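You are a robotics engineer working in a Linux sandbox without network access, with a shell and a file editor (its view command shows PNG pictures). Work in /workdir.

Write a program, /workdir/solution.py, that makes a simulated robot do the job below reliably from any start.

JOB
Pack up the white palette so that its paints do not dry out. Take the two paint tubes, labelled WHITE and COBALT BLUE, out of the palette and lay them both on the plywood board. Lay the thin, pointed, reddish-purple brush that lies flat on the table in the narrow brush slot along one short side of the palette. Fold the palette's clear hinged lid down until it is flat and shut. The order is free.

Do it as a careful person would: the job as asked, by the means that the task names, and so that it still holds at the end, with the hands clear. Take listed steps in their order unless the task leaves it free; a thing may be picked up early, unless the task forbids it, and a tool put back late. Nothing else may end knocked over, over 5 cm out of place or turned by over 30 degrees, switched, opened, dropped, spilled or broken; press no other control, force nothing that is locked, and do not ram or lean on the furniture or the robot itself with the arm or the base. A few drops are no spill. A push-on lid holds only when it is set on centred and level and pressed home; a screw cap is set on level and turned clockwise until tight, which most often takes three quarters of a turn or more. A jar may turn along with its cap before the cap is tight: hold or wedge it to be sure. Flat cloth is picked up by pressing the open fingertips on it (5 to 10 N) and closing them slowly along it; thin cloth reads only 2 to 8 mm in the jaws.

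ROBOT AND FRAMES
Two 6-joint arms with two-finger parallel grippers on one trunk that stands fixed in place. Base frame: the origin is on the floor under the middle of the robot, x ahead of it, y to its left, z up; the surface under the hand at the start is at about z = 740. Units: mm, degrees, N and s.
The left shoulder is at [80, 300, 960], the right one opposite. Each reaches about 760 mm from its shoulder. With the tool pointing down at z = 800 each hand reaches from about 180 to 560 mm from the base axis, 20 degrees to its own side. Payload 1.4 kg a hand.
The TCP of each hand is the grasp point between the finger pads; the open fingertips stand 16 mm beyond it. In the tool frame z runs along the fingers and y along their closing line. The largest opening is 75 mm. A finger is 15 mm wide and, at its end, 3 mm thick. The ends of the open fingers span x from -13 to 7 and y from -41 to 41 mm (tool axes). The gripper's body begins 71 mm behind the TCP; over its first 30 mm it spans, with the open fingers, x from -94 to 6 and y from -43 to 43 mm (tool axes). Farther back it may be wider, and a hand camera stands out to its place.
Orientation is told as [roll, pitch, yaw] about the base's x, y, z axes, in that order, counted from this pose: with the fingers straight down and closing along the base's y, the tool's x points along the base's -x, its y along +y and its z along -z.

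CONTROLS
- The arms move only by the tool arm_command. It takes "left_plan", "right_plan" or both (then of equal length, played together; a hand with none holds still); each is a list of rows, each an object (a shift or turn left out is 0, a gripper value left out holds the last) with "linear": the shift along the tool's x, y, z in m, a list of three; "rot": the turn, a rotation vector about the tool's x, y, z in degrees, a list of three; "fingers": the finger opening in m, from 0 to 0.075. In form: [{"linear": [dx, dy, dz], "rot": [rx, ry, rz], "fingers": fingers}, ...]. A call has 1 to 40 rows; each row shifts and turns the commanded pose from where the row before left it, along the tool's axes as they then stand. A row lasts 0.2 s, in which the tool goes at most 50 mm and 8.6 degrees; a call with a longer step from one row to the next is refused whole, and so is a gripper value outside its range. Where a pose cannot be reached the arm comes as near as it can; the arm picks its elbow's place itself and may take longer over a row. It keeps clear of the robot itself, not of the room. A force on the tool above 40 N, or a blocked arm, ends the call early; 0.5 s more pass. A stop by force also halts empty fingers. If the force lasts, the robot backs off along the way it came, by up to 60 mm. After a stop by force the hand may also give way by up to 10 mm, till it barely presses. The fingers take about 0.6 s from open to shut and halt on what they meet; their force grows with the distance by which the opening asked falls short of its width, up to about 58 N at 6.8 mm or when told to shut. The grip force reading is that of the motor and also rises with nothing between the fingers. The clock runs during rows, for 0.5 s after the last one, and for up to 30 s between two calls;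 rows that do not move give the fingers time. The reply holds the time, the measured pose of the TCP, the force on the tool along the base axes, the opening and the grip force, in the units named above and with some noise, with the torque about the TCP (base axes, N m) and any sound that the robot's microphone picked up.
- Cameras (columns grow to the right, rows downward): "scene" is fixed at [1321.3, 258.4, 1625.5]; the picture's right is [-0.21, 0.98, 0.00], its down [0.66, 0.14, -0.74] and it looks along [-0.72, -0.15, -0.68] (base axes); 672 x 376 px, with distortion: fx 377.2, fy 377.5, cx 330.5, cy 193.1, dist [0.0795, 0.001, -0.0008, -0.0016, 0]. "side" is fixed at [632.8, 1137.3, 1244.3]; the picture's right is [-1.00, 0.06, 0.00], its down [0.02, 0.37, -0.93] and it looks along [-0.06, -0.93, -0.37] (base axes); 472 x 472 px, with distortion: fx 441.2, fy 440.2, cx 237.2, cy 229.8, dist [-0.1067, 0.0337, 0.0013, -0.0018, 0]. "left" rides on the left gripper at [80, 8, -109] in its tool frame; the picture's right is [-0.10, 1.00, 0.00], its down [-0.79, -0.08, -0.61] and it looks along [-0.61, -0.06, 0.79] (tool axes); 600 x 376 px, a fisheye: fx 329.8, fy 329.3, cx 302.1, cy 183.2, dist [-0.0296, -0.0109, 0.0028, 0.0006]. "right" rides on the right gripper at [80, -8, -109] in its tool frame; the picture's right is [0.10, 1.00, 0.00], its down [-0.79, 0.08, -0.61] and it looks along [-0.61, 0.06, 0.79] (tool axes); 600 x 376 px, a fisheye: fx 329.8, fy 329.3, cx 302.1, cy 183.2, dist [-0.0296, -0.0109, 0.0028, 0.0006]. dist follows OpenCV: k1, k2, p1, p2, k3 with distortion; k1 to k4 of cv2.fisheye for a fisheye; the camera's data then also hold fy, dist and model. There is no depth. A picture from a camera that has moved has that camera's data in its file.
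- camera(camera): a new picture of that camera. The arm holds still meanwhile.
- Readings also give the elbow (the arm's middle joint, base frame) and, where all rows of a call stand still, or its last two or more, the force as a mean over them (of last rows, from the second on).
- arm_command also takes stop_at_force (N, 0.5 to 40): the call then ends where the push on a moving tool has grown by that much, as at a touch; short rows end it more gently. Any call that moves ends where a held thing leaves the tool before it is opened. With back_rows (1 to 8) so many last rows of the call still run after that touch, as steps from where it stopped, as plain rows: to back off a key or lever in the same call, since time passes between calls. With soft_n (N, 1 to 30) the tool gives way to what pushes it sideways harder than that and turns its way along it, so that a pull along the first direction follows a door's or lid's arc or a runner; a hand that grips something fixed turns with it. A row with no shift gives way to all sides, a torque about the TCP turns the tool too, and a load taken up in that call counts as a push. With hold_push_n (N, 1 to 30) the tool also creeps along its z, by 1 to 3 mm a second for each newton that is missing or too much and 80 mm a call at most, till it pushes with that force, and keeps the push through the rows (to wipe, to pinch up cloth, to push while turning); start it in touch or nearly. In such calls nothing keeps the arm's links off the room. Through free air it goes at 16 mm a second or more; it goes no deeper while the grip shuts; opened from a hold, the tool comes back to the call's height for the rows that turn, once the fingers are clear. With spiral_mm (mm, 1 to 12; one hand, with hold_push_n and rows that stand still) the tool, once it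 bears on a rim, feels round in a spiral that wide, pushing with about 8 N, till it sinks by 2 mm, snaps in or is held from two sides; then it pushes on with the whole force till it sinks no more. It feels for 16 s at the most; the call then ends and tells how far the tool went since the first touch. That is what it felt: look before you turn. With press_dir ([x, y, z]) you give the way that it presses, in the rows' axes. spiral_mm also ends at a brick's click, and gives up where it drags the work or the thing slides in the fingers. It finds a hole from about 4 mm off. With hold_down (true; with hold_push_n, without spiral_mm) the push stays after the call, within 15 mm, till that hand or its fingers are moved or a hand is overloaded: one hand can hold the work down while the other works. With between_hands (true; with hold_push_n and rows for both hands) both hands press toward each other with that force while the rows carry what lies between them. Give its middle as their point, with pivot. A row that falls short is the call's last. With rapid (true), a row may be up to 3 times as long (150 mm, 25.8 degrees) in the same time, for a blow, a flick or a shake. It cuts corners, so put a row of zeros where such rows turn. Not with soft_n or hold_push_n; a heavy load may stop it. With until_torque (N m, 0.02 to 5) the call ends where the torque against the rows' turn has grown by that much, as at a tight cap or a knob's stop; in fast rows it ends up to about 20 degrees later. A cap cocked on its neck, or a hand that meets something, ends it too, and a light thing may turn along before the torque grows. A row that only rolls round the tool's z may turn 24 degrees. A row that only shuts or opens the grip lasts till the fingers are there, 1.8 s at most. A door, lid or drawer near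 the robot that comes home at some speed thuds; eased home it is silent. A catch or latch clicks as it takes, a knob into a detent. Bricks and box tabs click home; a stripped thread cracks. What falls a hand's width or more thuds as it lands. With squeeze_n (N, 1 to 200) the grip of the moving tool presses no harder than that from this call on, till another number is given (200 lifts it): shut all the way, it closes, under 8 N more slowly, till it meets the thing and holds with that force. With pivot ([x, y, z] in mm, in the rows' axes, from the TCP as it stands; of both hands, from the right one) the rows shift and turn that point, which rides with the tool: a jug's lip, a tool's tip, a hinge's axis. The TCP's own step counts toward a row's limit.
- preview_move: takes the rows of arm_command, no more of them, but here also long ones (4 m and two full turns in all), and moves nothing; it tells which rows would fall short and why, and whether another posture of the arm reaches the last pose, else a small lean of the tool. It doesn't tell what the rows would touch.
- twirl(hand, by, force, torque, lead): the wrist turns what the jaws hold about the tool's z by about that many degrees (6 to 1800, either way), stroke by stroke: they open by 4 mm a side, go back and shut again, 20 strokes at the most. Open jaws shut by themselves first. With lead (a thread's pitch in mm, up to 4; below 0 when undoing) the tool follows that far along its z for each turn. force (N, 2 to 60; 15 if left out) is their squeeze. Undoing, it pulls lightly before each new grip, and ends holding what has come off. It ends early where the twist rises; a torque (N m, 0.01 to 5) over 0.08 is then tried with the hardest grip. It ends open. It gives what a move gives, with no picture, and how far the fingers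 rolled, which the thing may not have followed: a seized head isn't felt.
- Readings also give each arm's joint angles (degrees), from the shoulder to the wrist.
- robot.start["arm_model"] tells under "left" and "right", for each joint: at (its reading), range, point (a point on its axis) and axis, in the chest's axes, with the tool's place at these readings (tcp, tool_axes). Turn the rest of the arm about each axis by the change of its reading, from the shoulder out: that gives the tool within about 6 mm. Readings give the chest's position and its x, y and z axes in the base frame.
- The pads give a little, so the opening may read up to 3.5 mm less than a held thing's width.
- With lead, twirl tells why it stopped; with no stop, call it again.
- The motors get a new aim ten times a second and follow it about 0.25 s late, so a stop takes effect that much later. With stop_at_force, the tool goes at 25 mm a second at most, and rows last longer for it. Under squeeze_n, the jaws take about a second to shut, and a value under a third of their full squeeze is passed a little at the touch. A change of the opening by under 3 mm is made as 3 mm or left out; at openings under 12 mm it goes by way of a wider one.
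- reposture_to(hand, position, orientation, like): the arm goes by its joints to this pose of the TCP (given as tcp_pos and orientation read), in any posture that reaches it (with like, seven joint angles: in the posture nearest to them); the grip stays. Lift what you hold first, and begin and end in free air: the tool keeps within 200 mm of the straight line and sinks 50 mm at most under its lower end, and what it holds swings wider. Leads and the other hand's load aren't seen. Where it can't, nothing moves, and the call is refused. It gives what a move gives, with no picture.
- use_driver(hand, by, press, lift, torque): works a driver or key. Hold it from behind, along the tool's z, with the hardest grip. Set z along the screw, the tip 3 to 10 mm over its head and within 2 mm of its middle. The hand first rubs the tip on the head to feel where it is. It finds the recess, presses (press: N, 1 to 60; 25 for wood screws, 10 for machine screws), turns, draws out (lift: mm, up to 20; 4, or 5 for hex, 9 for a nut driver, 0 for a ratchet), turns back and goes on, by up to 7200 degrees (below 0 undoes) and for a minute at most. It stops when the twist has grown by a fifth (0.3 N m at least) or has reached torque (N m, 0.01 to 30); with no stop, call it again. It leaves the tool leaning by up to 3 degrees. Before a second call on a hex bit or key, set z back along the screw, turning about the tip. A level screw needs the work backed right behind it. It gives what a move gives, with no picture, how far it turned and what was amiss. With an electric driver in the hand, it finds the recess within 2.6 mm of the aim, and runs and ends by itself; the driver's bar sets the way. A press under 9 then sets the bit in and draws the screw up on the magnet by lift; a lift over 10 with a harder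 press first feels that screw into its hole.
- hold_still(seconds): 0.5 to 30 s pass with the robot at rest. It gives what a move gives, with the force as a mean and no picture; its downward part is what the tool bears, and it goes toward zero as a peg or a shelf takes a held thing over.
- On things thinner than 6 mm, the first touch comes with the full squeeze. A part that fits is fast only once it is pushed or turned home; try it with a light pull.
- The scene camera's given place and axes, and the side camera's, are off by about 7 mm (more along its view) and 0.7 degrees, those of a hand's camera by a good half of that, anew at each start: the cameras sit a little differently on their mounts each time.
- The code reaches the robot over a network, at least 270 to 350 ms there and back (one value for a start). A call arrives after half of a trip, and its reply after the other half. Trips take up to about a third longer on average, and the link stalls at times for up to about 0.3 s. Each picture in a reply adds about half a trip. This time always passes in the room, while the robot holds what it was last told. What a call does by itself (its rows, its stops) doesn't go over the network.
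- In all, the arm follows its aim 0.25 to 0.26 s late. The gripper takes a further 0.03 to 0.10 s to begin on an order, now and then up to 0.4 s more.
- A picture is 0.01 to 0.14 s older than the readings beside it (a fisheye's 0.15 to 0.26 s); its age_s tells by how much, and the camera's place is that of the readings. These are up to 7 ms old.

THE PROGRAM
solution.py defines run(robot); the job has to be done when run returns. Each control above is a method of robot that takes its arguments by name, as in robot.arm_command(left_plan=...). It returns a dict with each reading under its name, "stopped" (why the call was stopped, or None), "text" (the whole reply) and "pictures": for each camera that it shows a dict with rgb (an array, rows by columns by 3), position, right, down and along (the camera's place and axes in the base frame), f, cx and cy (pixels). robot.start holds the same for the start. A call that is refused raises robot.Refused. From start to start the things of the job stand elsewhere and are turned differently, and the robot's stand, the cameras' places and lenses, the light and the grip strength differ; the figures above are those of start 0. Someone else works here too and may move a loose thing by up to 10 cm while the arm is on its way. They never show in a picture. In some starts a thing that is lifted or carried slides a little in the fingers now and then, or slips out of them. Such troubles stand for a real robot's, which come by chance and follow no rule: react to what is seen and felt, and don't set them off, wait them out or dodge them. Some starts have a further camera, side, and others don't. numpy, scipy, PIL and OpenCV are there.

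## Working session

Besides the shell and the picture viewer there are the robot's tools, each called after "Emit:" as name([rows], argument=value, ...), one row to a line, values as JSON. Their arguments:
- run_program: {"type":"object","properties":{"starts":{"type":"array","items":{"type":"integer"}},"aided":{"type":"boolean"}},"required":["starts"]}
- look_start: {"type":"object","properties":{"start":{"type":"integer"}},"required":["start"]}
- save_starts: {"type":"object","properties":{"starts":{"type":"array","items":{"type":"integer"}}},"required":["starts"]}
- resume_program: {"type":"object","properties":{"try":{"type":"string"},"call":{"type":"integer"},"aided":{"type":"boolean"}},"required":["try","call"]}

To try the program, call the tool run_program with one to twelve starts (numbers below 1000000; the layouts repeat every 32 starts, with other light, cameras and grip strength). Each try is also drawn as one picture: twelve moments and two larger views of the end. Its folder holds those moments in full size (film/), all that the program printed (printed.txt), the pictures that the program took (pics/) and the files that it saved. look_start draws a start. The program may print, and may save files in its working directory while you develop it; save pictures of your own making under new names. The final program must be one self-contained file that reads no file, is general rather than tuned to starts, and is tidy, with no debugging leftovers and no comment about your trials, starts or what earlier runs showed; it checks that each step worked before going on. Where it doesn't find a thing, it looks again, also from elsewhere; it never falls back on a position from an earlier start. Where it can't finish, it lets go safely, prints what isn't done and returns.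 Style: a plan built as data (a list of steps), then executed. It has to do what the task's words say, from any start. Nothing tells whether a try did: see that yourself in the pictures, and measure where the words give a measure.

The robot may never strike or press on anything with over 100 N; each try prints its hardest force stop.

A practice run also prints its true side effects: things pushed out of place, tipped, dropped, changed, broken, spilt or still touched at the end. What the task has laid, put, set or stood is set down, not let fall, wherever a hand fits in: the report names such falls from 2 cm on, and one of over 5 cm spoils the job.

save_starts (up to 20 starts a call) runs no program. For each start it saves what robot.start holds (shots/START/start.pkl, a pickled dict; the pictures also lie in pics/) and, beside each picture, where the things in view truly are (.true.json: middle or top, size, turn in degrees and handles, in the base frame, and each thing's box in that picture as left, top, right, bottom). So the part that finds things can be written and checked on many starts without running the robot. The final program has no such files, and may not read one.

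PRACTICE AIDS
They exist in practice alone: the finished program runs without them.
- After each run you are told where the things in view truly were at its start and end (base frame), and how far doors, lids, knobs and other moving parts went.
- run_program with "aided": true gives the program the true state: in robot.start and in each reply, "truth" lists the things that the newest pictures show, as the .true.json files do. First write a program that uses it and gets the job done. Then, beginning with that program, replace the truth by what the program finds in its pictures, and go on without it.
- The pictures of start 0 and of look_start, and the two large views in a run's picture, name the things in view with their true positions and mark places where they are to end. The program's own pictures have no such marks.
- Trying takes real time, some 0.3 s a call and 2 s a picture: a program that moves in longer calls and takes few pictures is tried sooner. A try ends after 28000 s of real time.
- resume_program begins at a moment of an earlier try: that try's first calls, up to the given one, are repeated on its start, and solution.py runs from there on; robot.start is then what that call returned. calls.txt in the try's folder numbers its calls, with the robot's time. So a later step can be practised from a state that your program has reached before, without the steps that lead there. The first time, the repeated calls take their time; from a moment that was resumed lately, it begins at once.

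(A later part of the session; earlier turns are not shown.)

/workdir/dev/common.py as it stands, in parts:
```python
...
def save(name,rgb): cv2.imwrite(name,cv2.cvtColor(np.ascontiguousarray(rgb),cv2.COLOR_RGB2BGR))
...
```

Emit:
run_program(starts=[1000,1001,1002,1003,1004,1005,1006,1007,1008,1009,1010,1011])

```text
start 1000: the program ran to its end; ended at 263 s after 111 calls; force stops 0; side effects: none; picture: runs/014_start1000/film.png
truly, at the start (base frame, mm): round brush middle [488.0, 150.0, 744.0], turned -175.0 degrees; palette brush slot top [413.0, -81.0, 745.0], turned 90.0 degrees; paint tube middle [538.0, -94.0, 753.0], turned -110.0 degrees; plywood drawing board middle [580.0, 330.0, 743.0], turned -90.0 degrees; paint tube middle [541.0, -49.0, 754.0], turned -107.0 degrees; palette lid middle [549.0, -262.0, 853.0], turned to 109.0 degrees (shut 0.0, open 109.0); tube cap middle [488.0, -33.0, 762.0], turned -107.0 degrees; tube cap middle [486.0, -75.0, 761.0], turned -110.0 degrees; palette middle [549.0, -81.0, 756.0], turned 90.0 degrees
truly, at the end (base frame, mm): round brush middle [414.0, -80.0, 749.0], turned 90.0 degrees; palette brush slot top [413.0, -81.0, 745.0], turned 90.0 degrees; paint tube middle [536.0, 314.0, 754.0], turned -87.0 degrees; plywood drawing board middle [580.0, 330.0, 743.0], turned -90.0 degrees; paint tube middle [553.0, 389.0, 754.0], turned -82.0 degrees; palette lid middle [549.0, -78.0, 784.0], turned to -0.0 degrees (shut 0.0, open 109.0); palette middle [549.0, -81.0, 756.0], turned 90.0 degrees; tube cap middle [481.0, 311.0, 762.0], turned -87.0 degrees; tube cap middle [499.0, 381.0, 762.0], turned -82.0 degrees; upper paint drawer middle [885.0, -90.0, 835.0], slid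 to 0.0 (shut 0.0, open 155.0); test board middle [905.0, -87.0, 890.0], turned -175.0 degrees; lower paint drawer middle [885.0, -90.0, 769.0], slid to 0.0 (shut 0.0, open 155.0)
truly, parts that move: palette lid turns from 0 (shut) to 109 (open) degrees: 109 at the start, -0 to 109 on the way, -0 at the end; upper paint drawer slides from 0 (shut) to 155 (open) mm: 0 at the start, 0 to 0 on the way, 0 at the end; lower paint drawer slides from 0 (shut) to 155 (open) mm: 0 at the start, 0 to 0 on the way, 0 at the end
Done.

start 1001: the program ran to its end; ended at 263 s after 114 calls; force stops 0; side effects: none; picture: runs/014_start1001/film.png
truly, at the start (base frame, mm): round brush middle [341.0, 96.0, 744.0], turned 84.0 degrees; palette brush slot top [363.0, -81.0, 745.0], turned 90.0 degrees; paint tube middle [488.0, -94.0, 753.0], turned -110.0 degrees; plywood drawing board middle [551.0, 428.0, 743.0], turned -178.0 degrees; paint tube middle [491.0, -49.0, 754.0], turned -107.0 degrees; palette lid middle [499.0, -262.0, 853.0], turned to 109.0 degrees (shut 0.0, open 109.0); tube cap middle [436.0, -75.0, 761.0], turned -110.0 degrees; palette middle [499.0, -81.0, 756.0], turned 90.0 degrees; tube cap middle [438.0, -33.0, 762.0], turned -107.0 degrees
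truly, at the end (base frame, mm): round brush middle [363.0, -81.0, 749.0], turned 90.0 degrees; palette brush slot top [363.0, -81.0, 745.0], turned 90.0 degrees; paint tube middle [517.0, 411.0, 754.0], turned -76.0 degrees; plywood drawing board middle [551.0, 428.0, 743.0], turned -178.0 degrees; paint tube middle [520.0, 489.0, 754.0], turned -67.0 degrees; palette lid middle [499.0, -78.0, 784.0], turned to -0.0 degrees (shut 0.0, open 109.0); palette middle [499.0, -81.0, 756.0], turned 90.0 degrees; tube cap middle [464.0, 397.0, 762.0], turned -76.0 degrees; tube cap middle [470.0, 467.0, 762.0], turned -67.0 degrees; upper paint drawer middle [835.0, -90.0, 835.0], slid to 0.0 (shut 0.0, open 155.0); test board middle [855.0, -87.0, 890.0], turned -175.0 degrees; lower paint drawer middle [835.0, -90.0, 769.0], slid to 0.0 (shut 0.0, open 155.0)
truly, parts that move: palette lid turns from 0 (shut) to 109 (open) degrees: 109 at the start, -0 to 109 on the way, -0 at the end; upper paint drawer slides from 0 (shut) to 155 (open) mm: 0 at the start, 0 to 0 on the way, 0 at the end; lower paint drawer slides from 0 (shut) to 155 (open) mm: 0 at the start, 0 to 0 on the way, 0 at the end
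Done.

start 1002: the program ran to its end; ended at 243 s after 106 calls; force stops 0; side effects: none; picture: runs/014_start1002/film.png
truly, at the start (base frame, mm): round brush middle [414.0, 90.0, 744.0], turned 161.0 degrees; palette brush slot top [363.0, -81.0, 745.0], turned 90.0 degrees; paint tube middle [488.0, -94.0, 753.0], turned -110.0 degrees; plywood drawing board middle [532.0, 393.0, 743.0], turned -81.0 degrees; paint tube middle [491.0, -49.0, 754.0], turned -107.0 degrees; palette lid middle [499.0, -262.0, 853.0], turned to 109.0 degrees (shut 0.0, open 109.0); tube cap middle [436.0, -75.0, 761.0], turned -110.0 degrees; palette middle [499.0, -81.0, 756.0], turned 90.0 degrees; tube cap middle [438.0, -33.0, 762.0], turned -107.0 degrees
truly, at the end (base frame, mm): round brush middle [366.0, -83.0, 749.0], turned 89.0 degrees; palette brush slot top [363.0, -81.0, 745.0], turned 90.0 degrees; paint tube middle [506.0, 375.0, 754.0], turned -80.0 degrees; plywood drawing board middle [532.0, 393.0, 743.0], turned -81.0 degrees; paint tube middle [506.0, 453.0, 754.0], turned -70.0 degrees; palette lid middle [499.0, -78.0, 784.0], turned to -0.0 degrees (shut 0.0, open 109.0); palette middle [499.0, -81.0, 756.0], turned 90.0 degrees; tube cap middle [452.0, 366.0, 762.0], turned -80.0 degrees; tube cap middle [454.0, 435.0, 762.0], turned -70.0 degrees; upper paint drawer middle [835.0, -90.0, 835.0], slid to 0.0 (shut 0.0, open 155.0); test board middle [855.0, -87.0, 890.0], turned -175.0 degrees; lower paint drawer middle [835.0, -90.0, 769.0], slid to 0.0 (shut 0.0, open 155.0)
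truly, parts that move: palette lid turns from 0 (shut) to 109 (open) degrees: 109 at the start, -0 to 109 on the way, -0 at the end; upper paint drawer slides from 0 (shut) to 155 (open) mm: 0 at the start, 0 to 0 on the way, 0 at the end; lower paint drawer slides from 0 (shut) to 155 (open) mm: 0 at the start, 0 to 0 on the way, 0 at the end
Done.

start 1003: the program ran to its end; ended at 270 s after 114 calls; force stops 0; side effects: none; picture: runs/014_start1003/film.png
truly, at the start (base frame, mm): round brush middle [512.0, 114.0, 744.0], turned 23.0 degrees; palette brush slot top [413.0, -81.0, 745.0], turned 90.0 degrees; paint tube middle [538.0, -94.0, 753.0], turned -110.0 degrees; plywood drawing board middle [566.0, 411.0, 743.0], turned 82.0 degrees; paint tube middle [541.0, -49.0, 754.0], turned -107.0 degrees; palette lid middle [549.0, -262.0, 853.0], turned to 109.0 degrees (shut 0.0, open 109.0); tube cap middle [488.0, -33.0, 762.0], turned -107.0 degrees; tube cap middle [486.0, -75.0, 761.0], turned -110.0 degrees; palette middle [549.0, -81.0, 756.0], turned 90.0 degrees
truly, at the end (base frame, mm): round brush middle [412.0, -82.0, 749.0], turned -90.0 degrees; palette brush slot top [413.0, -81.0, 745.0], turned 90.0 degrees; paint tube middle [527.0, 433.0, 754.0], turned -74.0 degrees; plywood drawing board middle [566.0, 411.0, 743.0], turned 82.0 degrees; paint tube middle [535.0, 359.0, 754.0], turned -95.0 degrees; palette lid middle [549.0, -78.0, 784.0], turned to -0.0 degrees (shut 0.0, open 109.0); palette middle [549.0, -81.0, 756.0], turned 90.0 degrees; tube cap middle [480.0, 364.0, 762.0], turned -95.0 degrees; tube cap middle [474.0, 418.0, 762.0], turned -74.0 degrees; upper paint drawer middle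 [885.0, -90.0, 835.0], slid to 0.0 (shut 0.0, open 155.0); lower paint drawer middle [885.0, -90.0, 769.0], slid to 0.0 (shut 0.0, open 155.0); test board middle [905.0, -87.0, 890.0], turned -175.0 degrees
truly, parts that move: palette lid turns from 0 (shut) to 109 (open) degrees: 109 at the start, -0 to 109 on the way, -0 at the end; upper paint drawer slides from 0 (shut) to 155 (open) mm: 0 at the start, 0 to 0 on the way, 0 at the end; lower paint drawer slides from 0 (shut) to 155 (open) mm: 0 at the start, 0 to 0 on the way, 0 at the end
one tube on the board: the left arm stopped: stopped in row 29 (left hand): the held thing left the tool; the commanded pose is now the measured one
Done.

start 1004: the program ran to its end; ended at 261 s after 115 calls; force stops 0; side effects: none; picture: runs/014_start1004/film.png
truly, at the start (base frame, mm): round brush middle [334.0, 113.0, 744.0], turned -178.0 degrees; palette brush slot top [313.0, -31.0, 745.0], turned 90.0 degrees; paint tube middle [438.0, -44.0, 753.0], turned -110.0 degrees; plywood drawing board middle [446.0, 433.0, 743.0], turned 116.0 degrees; paint tube middle [441.0, 1.0, 754.0], turned -107.0 degrees; palette lid middle [449.0, -212.0, 853.0], turned to 109.0 degrees (shut 0.0, open 109.0); tube cap middle [388.0, 17.0, 762.0], turned -107.0 degrees; tube cap middle [386.0, -25.0, 761.0], turned -110.0 degrees; palette middle [449.0, -31.0, 756.0], turned 90.0 degrees
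truly, at the end (base frame, mm): round brush middle [314.0, -30.0, 749.0], turned 90.0 degrees; palette brush slot top [313.0, -31.0, 745.0], turned 90.0 degrees; paint tube middle [429.0, 407.0, 754.0], turned -73.0 degrees; plywood drawing board middle [446.0, 433.0, 743.0], turned 116.0 degrees; paint tube middle [420.0, 487.0, 754.0], turned -62.0 degrees; palette lid middle [449.0, -28.0, 784.0], turned to -0.0 degrees (shut 0.0, open 109.0); palette middle [449.0, -31.0, 756.0], turned 90.0 degrees; tube cap middle [377.0, 391.0, 762.0], turned -73.0 degrees; tube cap middle [371.0, 462.0, 762.0], turned -62.0 degrees; upper paint drawer middle [785.0, -40.0, 835.0], slid to 0.0 (shut 0.0, open 155.0); test board middle [805.0, -37.0, 890.0], turned -175.0 degrees; lower paint drawer middle [785.0, -40.0, 769.0], slid to 0.0 (shut 0.0, open 155.0)
truly, parts that move: palette lid turns from 0 (shut) to 109 (open) degrees: 109 at the start, -0 to 109 on the way, -0 at the end; upper paint drawer slides from 0 (shut) to 155 (open) mm: 0 at the start, 0 to 0 on the way, 0 at the end; lower paint drawer slides from 0 (shut) to 155 (open) mm: 0 at the start, 0 to 0 on the way, 0 at the end
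Done.

start 1005: the program ran to its end; ended at 305 s after 136 calls; force stops 0; side effects: none; picture: runs/014_start1005/film.png
truly, at the start (base frame, mm): round brush middle [383.0, 90.0, 744.0], turned 141.0 degrees; palette brush slot top [363.0, -81.0, 745.0], turned 90.0 degrees; paint tube middle [478.0, -96.0, 753.0], turned -106.0 degrees; plywood drawing board middle [463.0, 336.0, 743.0], turned -92.0 degrees; paint tube middle [488.0, -51.0, 754.0], turned -112.0 degrees; palette lid middle [499.0, -262.0, 853.0], turned to 109.0 degrees (shut 0.0, open 109.0); tube cap middle [426.0, -81.0, 761.0], turned -106.0 degrees; palette middle [499.0, -81.0, 756.0], turned 90.0 degrees; tube cap middle [437.0, -30.0, 762.0], turned -112.0 degrees
truly, at the end (base frame, mm): round brush middle [362.0, -79.0, 749.0], turned 91.0 degrees; palette brush slot top [363.0, -81.0, 745.0], turned 90.0 degrees; paint tube middle [434.0, 322.0, 754.0], turned -85.0 degrees; plywood drawing board middle [463.0, 336.0, 743.0], turned -93.0 degrees; paint tube middle [437.0, 397.0, 754.0], turned -75.0 degrees; palette lid middle [499.0, -78.0, 784.0], turned to -0.0 degrees (shut 0.0, open 109.0); palette middle [499.0, -81.0, 756.0], turned 90.0 degrees; tube cap middle [379.0, 317.0, 762.0], turned -85.0 degrees; tube cap middle [384.0, 383.0, 762.0], turned -75.0 degrees; upper paint drawer middle [835.0, -90.0, 835.0], slid to 0.0 (shut 0.0, open 155.0); test board middle [855.0, -87.0, 890.0], turned -175.0 degrees; lower paint drawer middle [835.0, -90.0, 769.0], slid to 0.0 (shut 0.0, open 155.0)
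truly, parts that move: palette lid turns from 0 (shut) to 109 (open) degrees: 109 at the start, -0 to 109 on the way, -0 at the end; upper paint drawer slides from 0 (shut) to 155 (open) mm: 0 at the start, 0 to 0 on the way, 0 at the end; lower paint drawer slides from 0 (shut) to 155 (open) mm: 0 at the start, 0 to 0 on the way, 0 at the end
brush in its slot: the thing is not in the fingers
Done.

start 1006: the program ran to its end; ended at 265 s after 112 calls; force stops 0; side effects: none; picture: runs/014_start1006/film.png
truly, at the start (base frame, mm): round brush middle [505.0, 46.0, 744.0], turned -179.0 degrees; palette brush slot top [363.0, -131.0, 745.0], turned 90.0 degrees; paint tube middle [488.0, -144.0, 753.0], turned -110.0 degrees; plywood drawing board middle [521.0, 356.0, 743.0], turned -176.0 degrees; paint tube middle [491.0, -99.0, 754.0], turned -107.0 degrees; palette lid middle [499.0, -312.0, 853.0], turned to 109.0 degrees (shut 0.0, open 109.0); tube cap middle [436.0, -125.0, 761.0], turned -110.0 degrees; tube cap middle [438.0, -83.0, 762.0], turned -107.0 degrees; palette middle [499.0, -131.0, 756.0], turned 90.0 degrees
truly, at the end (base frame, mm): round brush middle [362.0, -130.0, 749.0], turned 90.0 degrees; palette brush slot top [363.0, -131.0, 745.0], turned 90.0 degrees; paint tube middle [479.0, 339.0, 754.0], turned -84.0 degrees; plywood drawing board middle [521.0, 356.0, 743.0], turned -176.0 degrees; paint tube middle [483.0, 414.0, 754.0], turned -77.0 degrees; palette lid middle [499.0, -128.0, 784.0], turned to -0.0 degrees (shut 0.0, open 109.0); palette middle [499.0, -131.0, 756.0], turned 90.0 degrees; tube cap middle [424.0, 333.0, 762.0], turned -84.0 degrees; tube cap middle [429.0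, 401.0, 762.0], turned -77.0 degrees; upper paint drawer middle [835.0, -140.0, 835.0], slid to 0.0 (shut 0.0, open 155.0); test board middle [855.0, -137.0, 890.0], turned -175.0 degrees; lower paint drawer middle [835.0, -140.0, 769.0], slid to 0.0 (shut 0.0, open 155.0)
truly, parts that move: palette lid turns from 0 (shut) to 109 (open) degrees: 109 at the start, -0 to 109 on the way, -0 at the end; upper paint drawer slides from 0 (shut) to 155 (open) mm: 0 at the start, 0 to 0 on the way, 0 at the end; lower paint drawer slides from 0 (shut) to 155 (open) mm: 0 at the start, 0 to 0 on the way, 0 at the end
Done.

start 1007: the program ran to its end; ended at 301 s after 133 calls; force stops 0; side effects: none; picture: runs/014_start1007/film.png
truly, at the start (base frame, mm): round brush middle [542.0, 57.0, 744.0], turned -4.0 degrees; palette brush slot top [413.0, -81.0, 745.0], turned 90.0 degrees; paint tube middle [538.0, -94.0, 753.0], turned -110.0 degrees; plywood drawing board middle [614.0, 356.0, 743.0], turned 173.0 degrees; paint tube middle [541.0, -49.0, 754.0], turned -107.0 degrees; palette lid middle [549.0, -262.0, 853.0], turned to 109.0 degrees (shut 0.0, open 109.0); tube cap middle [488.0, -33.0, 762.0], turned -107.0 degrees; tube cap middle [486.0, -75.0, 761.0], turned -110.0 degrees; palette middle [549.0, -81.0, 756.0], turned 90.0 degrees
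truly, at the end (base frame, mm): round brush middle [414.0, -79.0, 749.0], turned -90.0 degrees; palette brush slot top [413.0, -81.0, 745.0], turned 90.0 degrees; paint tube middle [585.0, 344.0, 754.0], turned -85.0 degrees; plywood drawing board middle [614.0, 356.0, 743.0], turned 173.0 degrees; paint tube middle [594.0, 419.0, 754.0], turned -76.0 degrees; palette lid middle [549.0, -78.0, 784.0], turned to -0.0 degrees (shut 0.0, open 109.0); palette middle [549.0, -81.0, 756.0], turned 90.0 degrees; tube cap middle [530.0, 339.0, 762.0], turned -85.0 degrees; tube cap middle [541.0, 406.0, 762.0], turned -76.0 degrees; upper paint drawer middle [885.0, -90.0, 835.0], slid to 0.0 (shut 0.0, open 155.0); test board middle [905.0, -87.0, 890.0], turned -175.0 degrees; lower paint drawer middle [885.0, -90.0, 769.0], slid to 0.0 (shut 0.0, open 155.0)
truly, parts that move: palette lid turns from 0 (shut) to 109 (open) degrees: 109 at the start, -0 to 109 on the way, -0 at the end; upper paint drawer slides from 0 (shut) to 155 (open) mm: 0 at the start, 0 to 0 on the way, 0 at the end; lower paint drawer slides from 0 (shut) to 155 (open) mm: 0 at the start, 0 to 0 on the way, 0 at the end
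brush in its slot: the thing is not in the fingers
Done.

start 1008: the program ran to its end; ended at 269 s after 117 calls; force stops 0; side effects: none; picture: runs/014_start1008/film.png
truly, at the start (base frame, mm): round brush middle [501.0, 153.0, 744.0], turned 5.0 degrees; palette brush slot top [313.0, -81.0, 745.0], turned 90.0 degrees; paint tube middle [438.0, -94.0, 753.0], turned -110.0 degrees; plywood drawing board middle [478.0, 342.0, 743.0], turned 94.0 degrees; paint tube middle [441.0, -49.0, 754.0], turned -107.0 degrees; palette lid middle [449.0, -262.0, 853.0], turned to 109.0 degrees (shut 0.0, open 109.0); tube cap middle [386.0, -75.0, 761.0], turned -110.0 degrees; palette middle [449.0, -81.0, 756.0], turned 90.0 degrees; tube cap middle [388.0, -33.0, 762.0], turned -107.0 degrees; upper paint drawer middle [785.0, -90.0, 835.0], slid to 0.0 (shut 0.0, open 155.0); lower paint drawer middle [785.0, -90.0, 769.0], slid to 0.0 (shut 0.0, open 155.0); test board middle [805.0, -87.0, 890.0], turned -175.0 degrees
truly, at the end (base frame, mm): round brush middle [313.0, -80.0, 749.0], turned -89.0 degrees; palette brush slot top [313.0, -81.0, 745.0], turned 90.0 degrees; paint tube middle [436.0, 324.0, 754.0], turned -85.0 degrees; plywood drawing board middle [478.0, 342.0, 743.0], turned 94.0 degrees; paint tube middle [441.0, 400.0, 754.0], turned -75.0 degrees; palette lid middle [449.0, -78.0, 784.0], turned to -0.0 degrees (shut 0.0, open 109.0); palette middle [449.0, -81.0, 756.0], turned 90.0 degrees; tube cap middle [381.0, 320.0, 762.0], turned -85.0 degrees; tube cap middle [388.0, 386.0, 762.0], turned -75.0 degrees; upper paint drawer middle [785.0, -90.0, 835.0], slid to 0.0 (shut 0.0, open 155.0); test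 board middle [805.0, -87.0, 890.0], turned -175.0 degrees; lower paint drawer middle [785.0, -90.0, 769.0], slid to 0.0 (shut 0.0, open 155.0)
truly, parts that move: palette lid turns from 0 (shut) to 109 (open) degrees: 109 at the start, -0 to 109 on the way, -0 at the end; upper paint drawer slides from 0 (shut) to 155 (open) mm: 0 at the start, 0 to 0 on the way, 0 at the end; lower paint drawer slides from 0 (shut) to 155 (open) mm: 0 at the start, 0 to 0 on the way, 0 at the end
Done.

start 1009: the program ran to its end; ended at 268 s after 116 calls; force stops 0; side effects: none; picture: runs/014_start1009/film.png
truly, at the start (base frame, mm): round brush middle [543.0, 137.0, 744.0], turned -178.0 degrees; palette brush slot top [413.0, -31.0, 745.0], turned 90.0 degrees; paint tube middle [538.0, -44.0, 753.0], turned -110.0 degrees; plywood drawing board middle [558.0, 483.0, 743.0], turned -85.0 degrees; paint tube middle [541.0, 1.0, 754.0], turned -107.0 degrees; palette lid middle [549.0, -212.0, 853.0], turned to 109.0 degrees (shut 0.0, open 109.0); tube cap middle [488.0, 17.0, 762.0], turned -107.0 degrees; tube cap middle [486.0, -25.0, 761.0], turned -110.0 degrees; palette middle [549.0, -31.0, 756.0], turned 90.0 degrees
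truly, at the end (base frame, mm): round brush middle [413.0, -33.0, 749.0], turned 90.0 degrees; palette brush slot top [413.0, -31.0, 745.0], turned 90.0 degrees; paint tube middle [530.0, 466.0, 754.0], turned -71.0 degrees; plywood drawing board middle [558.0, 483.0, 743.0], turned -85.0 degrees; paint tube middle [524.0, 542.0, 754.0], turned -62.0 degrees; palette lid middle [548.0, -28.0, 784.0], turned to -0.0 degrees (shut 0.0, open 109.0); palette middle [548.0, -31.0, 756.0], turned 90.0 degrees; tube cap middle [478.0, 448.0, 762.0], turned -71.0 degrees; tube cap middle [476.0, 517.0, 762.0], turned -62.0 degrees; upper paint drawer middle [885.0, -40.0, 835.0], slid to 0.0 (shut 0.0, open 155.0); test board middle [905.0, -37.0, 890.0], turned -175.0 degrees; lower paint drawer middle [885.0, -40.0, 769.0], slid to 0.0 (shut 0.0, open 155.0)
truly, parts that move: palette lid turns from 0 (shut) to 109 (open) degrees: 109 at the start, -0 to 109 on the way, -0 at the end; upper paint drawer slides from 0 (shut) to 155 (open) mm: 0 at the start, 0 to 0 on the way, 0 at the end; lower paint drawer slides from 0 (shut) to 155 (open) mm: 0 at the start, 0 to 0 on the way, 0 at the end
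Done.

start 1010: the program ran to its end; ended at 350 s after 149 calls; force stops 0; side effects: none; picture: runs/014_start1010/film.png
truly, at the start (base frame, mm): round brush middle [605.0, 74.0, 744.0], turned 41.0 degrees; palette brush slot top [415.0, -81.0, 747.0], turned 90.0 degrees; paint tube middle [529.0, -98.0, 755.0], turned -109.0 degrees; plywood drawing board middle [554.0, 456.0, 743.0], turned 159.0 degrees; paint tube middle [536.0, -52.0, 756.0], turned -117.0 degrees; palette lid middle [550.0, -264.0, 851.0], turned to 109.0 degrees (shut 0.0, open 109.0); tube cap middle [487.0, -27.0, 765.0], turned -117.0 degrees; tube cap middle [477.0, -80.0, 763.0], turned -109.0 degrees; palette middle [550.0, -81.0, 758.0], turned 90.0 degrees
truly, at the end (base frame, mm): round brush middle [411.0, -80.0, 749.0], turned -89.0 degrees; palette brush slot top [413.0, -81.0, 745.0], turned 90.0 degrees; paint tube middle [526.0, 435.0, 754.0], turned -72.0 degrees; plywood drawing board middle [554.0, 456.0, 743.0], turned 159.0 degrees; paint tube middle [551.0, 526.0, 754.0], turned -66.0 degrees; palette lid middle [548.0, -78.0, 784.0], turned to -0.0 degrees (shut 0.0, open 109.0); palette middle [548.0, -82.0, 756.0], turned 90.0 degrees; tube cap middle [473.0, 418.0, 762.0], turned -72.0 degrees; tube cap middle [501.0, 504.0, 762.0], turned -66.0 degrees; upper paint drawer middle [885.0, -90.0, 835.0], slid to 0.0 (shut 0.0, open 155.0); lower paint drawer middle [885.0, -90.0, 769.0], slid to 0.0 (shut 0.0, open 155.0); test board middle [905.0, -87.0, 890.0], turned -175.0 degrees
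truly, parts that move: palette lid turns from 0 (shut) to 109 (open) degrees: 109 at the start, -0 to 109 on the way, -0 at the end; upper paint drawer slides from 0 (shut) to 155 (open) mm: 0 at the start, 0 to 0 on the way, 0 at the end; lower paint drawer slides from 0 (shut) to 155 (open) mm: 0 at the start, 0 to 0 on the way, 0 at the end
one tube on the board: the left arm stopped: stopped in row 6 (left hand): the held thing left the tool; the commanded pose is now the measured one
Done.

start 1011: the program ran to its end; ended at 277 s after 120 calls; force stops 0; side effects: none; picture: runs/014_start1011/film.png
truly, at the start (base frame, mm): round brush middle [499.0, 123.0, 744.0], turned -24.0 degrees; palette brush slot top [413.0, -81.0, 745.0], turned 90.0 degrees; paint tube middle [538.0, -94.0, 753.0], turned -110.0 degrees; plywood drawing board middle [580.0, 330.0, 743.0], turned -90.0 degrees; paint tube middle [541.0, -49.0, 754.0], turned -107.0 degrees; palette lid middle [549.0, -262.0, 853.0], turned to 109.0 degrees (shut 0.0, open 109.0); tube cap middle [488.0, -33.0, 762.0], turned -107.0 degrees; tube cap middle [486.0, -75.0, 761.0], turned -110.0 degrees; palette middle [549.0, -81.0, 756.0], turned 90.0 degrees
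truly, at the end (base frame, mm): round brush middle [414.0, -80.0, 749.0], turned -89.0 degrees; palette brush slot top [413.0, -81.0, 745.0], turned 90.0 degrees; paint tube middle [538.0, 314.0, 754.0], turned -88.0 degrees; plywood drawing board middle [580.0, 330.0, 743.0], turned -90.0 degrees; paint tube middle [547.0, 390.0, 754.0], turned -80.0 degrees; palette lid middle [549.0, -78.0, 784.0], turned to -0.0 degrees (shut 0.0, open 109.0); palette middle [549.0, -81.0, 756.0], turned 90.0 degrees; tube cap middle [483.0, 312.0, 762.0], turned -88.0 degrees; tube cap middle [493.0, 380.0, 762.0], turned -80.0 degrees; upper paint drawer middle [885.0, -90.0, 835.0], slid to 0.0 (shut 0.0, open 155.0); test board middle [905.0, -87.0, 890.0], turned -175.0 degrees; lower paint drawer middle [885.0, -90.0, 769.0], slid to 0.0 (shut 0.0, open 155.0)
truly, parts that move: palette lid turns from 0 (shut) to 109 (open) degrees: 109 at the start, -0 to 109 on the way, -0 at the end; upper paint drawer slides from 0 (shut) to 155 (open) mm: 0 at the start, 0 to 0 on the way, 0 at the end; lower paint drawer slides from 0 (shut) to 155 (open) mm: 0 at the start, 0 to 0 on the way, 0 at the end
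Done.
```

View /workdir/runs/014_start1003/film.png

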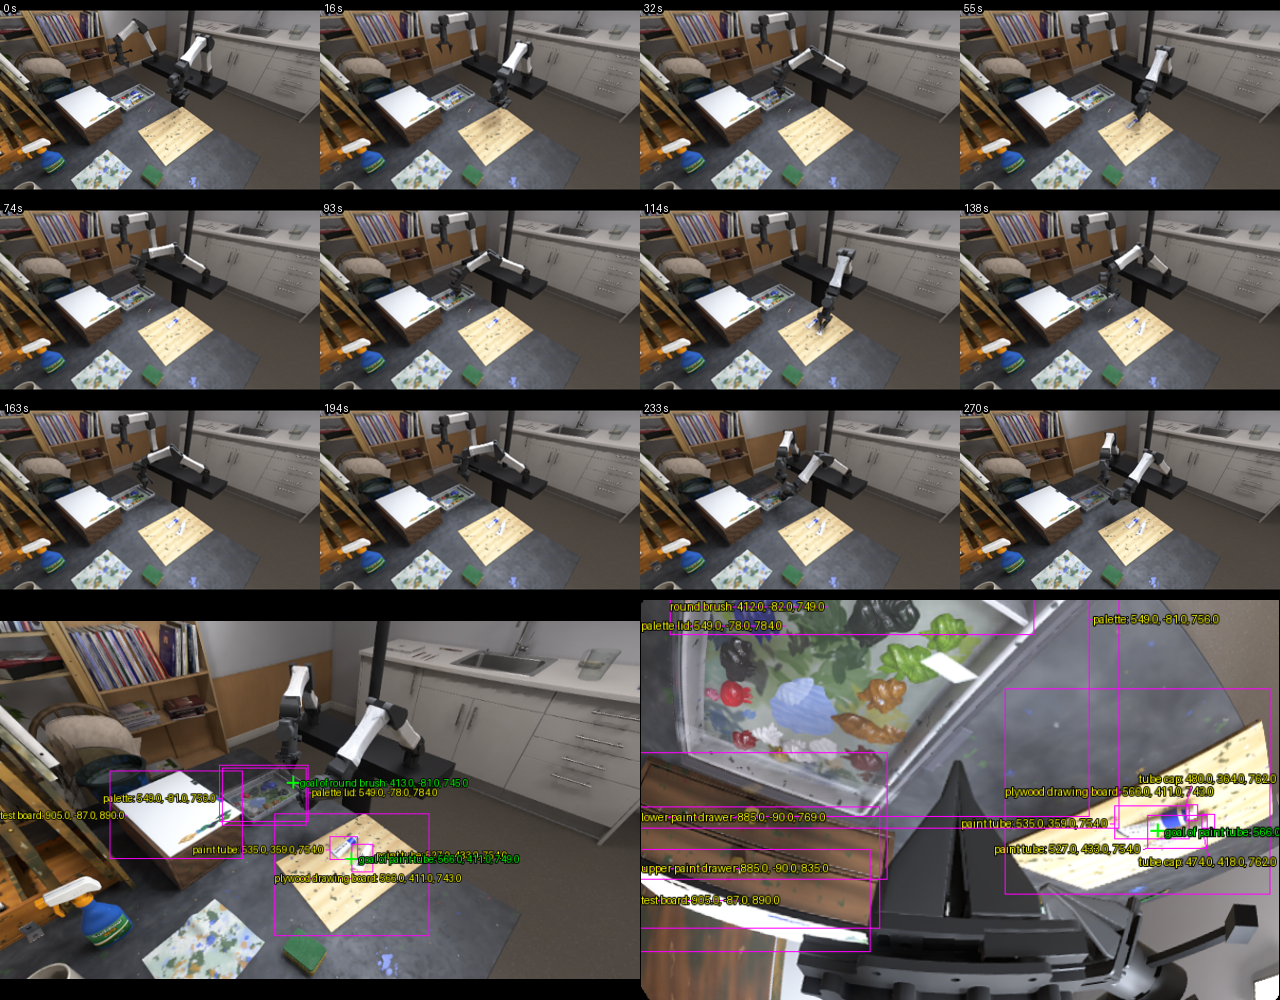

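```bash
cd /workdir/runs; for r in 1005 1007 1010 1003; do echo $r; ls 014_start$r/pics | grep png | tr '\n' ' '; echo; done; sed -n 55,80p 014_start1005/calls.txt | cut -c1-160
```

```text
1005
000_left.png 000_right.png 000_scene.png 000_side.png 001_scene.png 003_left.png 006_left.png 011_left.png 014_left.png 028_left.png 038_left.png 041_left.png 043_left.png 062_left.png 071_left.png 073_left.png 076_left.png 080_left.png 097_left.png 100_left.png 116_left.png 127_left.png 130_left.png 133_right.png 136_right.png 
1007
000_left.png 000_right.png 000_scene.png 000_side.png 001_scene.png 003_left.png 006_left.png 011_left.png 014_left.png 029_left.png 040_left.png 043_left.png 045_left.png 062_left.png 072_left.png 074_left.png 077_left.png 081_left.png 095_left.png 099_left.png 116_left.png 124_left.png 126_left.png 130_right.png 132_right.png 
1010
000_left.png 000_right.png 000_scene.png 000_side.png 001_scene.png 003_left.png 006_left.png 012_left.png 014_left.png 029_left.png 039_left.png 042_left.png 044_left.png 063_left.png 074_left.png 077_left.png 079_left.png 083_left.png 106_left.png 109_left.png 128_left.png 143_left.png 145_left.png 149_right.png 151_right.png 
1003
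000_left.png 000_right.png 000_scene.png 000_side.png 001_scene.png 003_left.png 006_left.png 011_left.png 014_left.png 040_left.png 043_left.png 045_left.png 062_left.png 072_left.png 075_left.png 077_left.png 081_left.png 093_left.png 104_left.png 107_left.png 111_right.png 113_right.png 
55 125.1 s arm_command
56 125.4 s camera
57 128.6 s arm_command
58 128.9 s camera
59 132.2 s arm_command
60 136.5 s arm_command
61 136.9 s camera
62 139.6 s arm_command
63 141.2 s arm_command
64 143.5 s arm_command
65 145.2 s arm_command
66 146.9 s arm_command
67 148.6 s arm_command
68 150.2 s arm_command
69 152.7 s arm_command
70 154.4 s arm_command
71 157.4 s arm_command
72 159.5 s arm_command
73 162.0 s arm_command
74 163.7 s arm_command
75 164.0 s camera
76 167.4 s arm_command
77 170.9 s arm_command
78 171.2 s camera
79 173.9 s arm_command
80 175.6 s arm_command
```

```bash
cd /workdir/runs; python - <<'E'
from PIL import Image
fs=['014_start1005/pics/076_left.png','014_start1005/pics/097_left.png','014_start1007/pics/077_left.png','014_start1007/pics/095_left.png','014_start1010/pics/029_left.png','014_start1010/pics/039_left.png']
S=Image.new('RGB',(1200,376*3))
for i,f in enumerate(fs): S.paste(Image.open(f),((i%2)*600,(i//2)*376))
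S.save('../dev/sc.png')
E
```

```text
(no output)
```

View /workdir/dev/sc.png

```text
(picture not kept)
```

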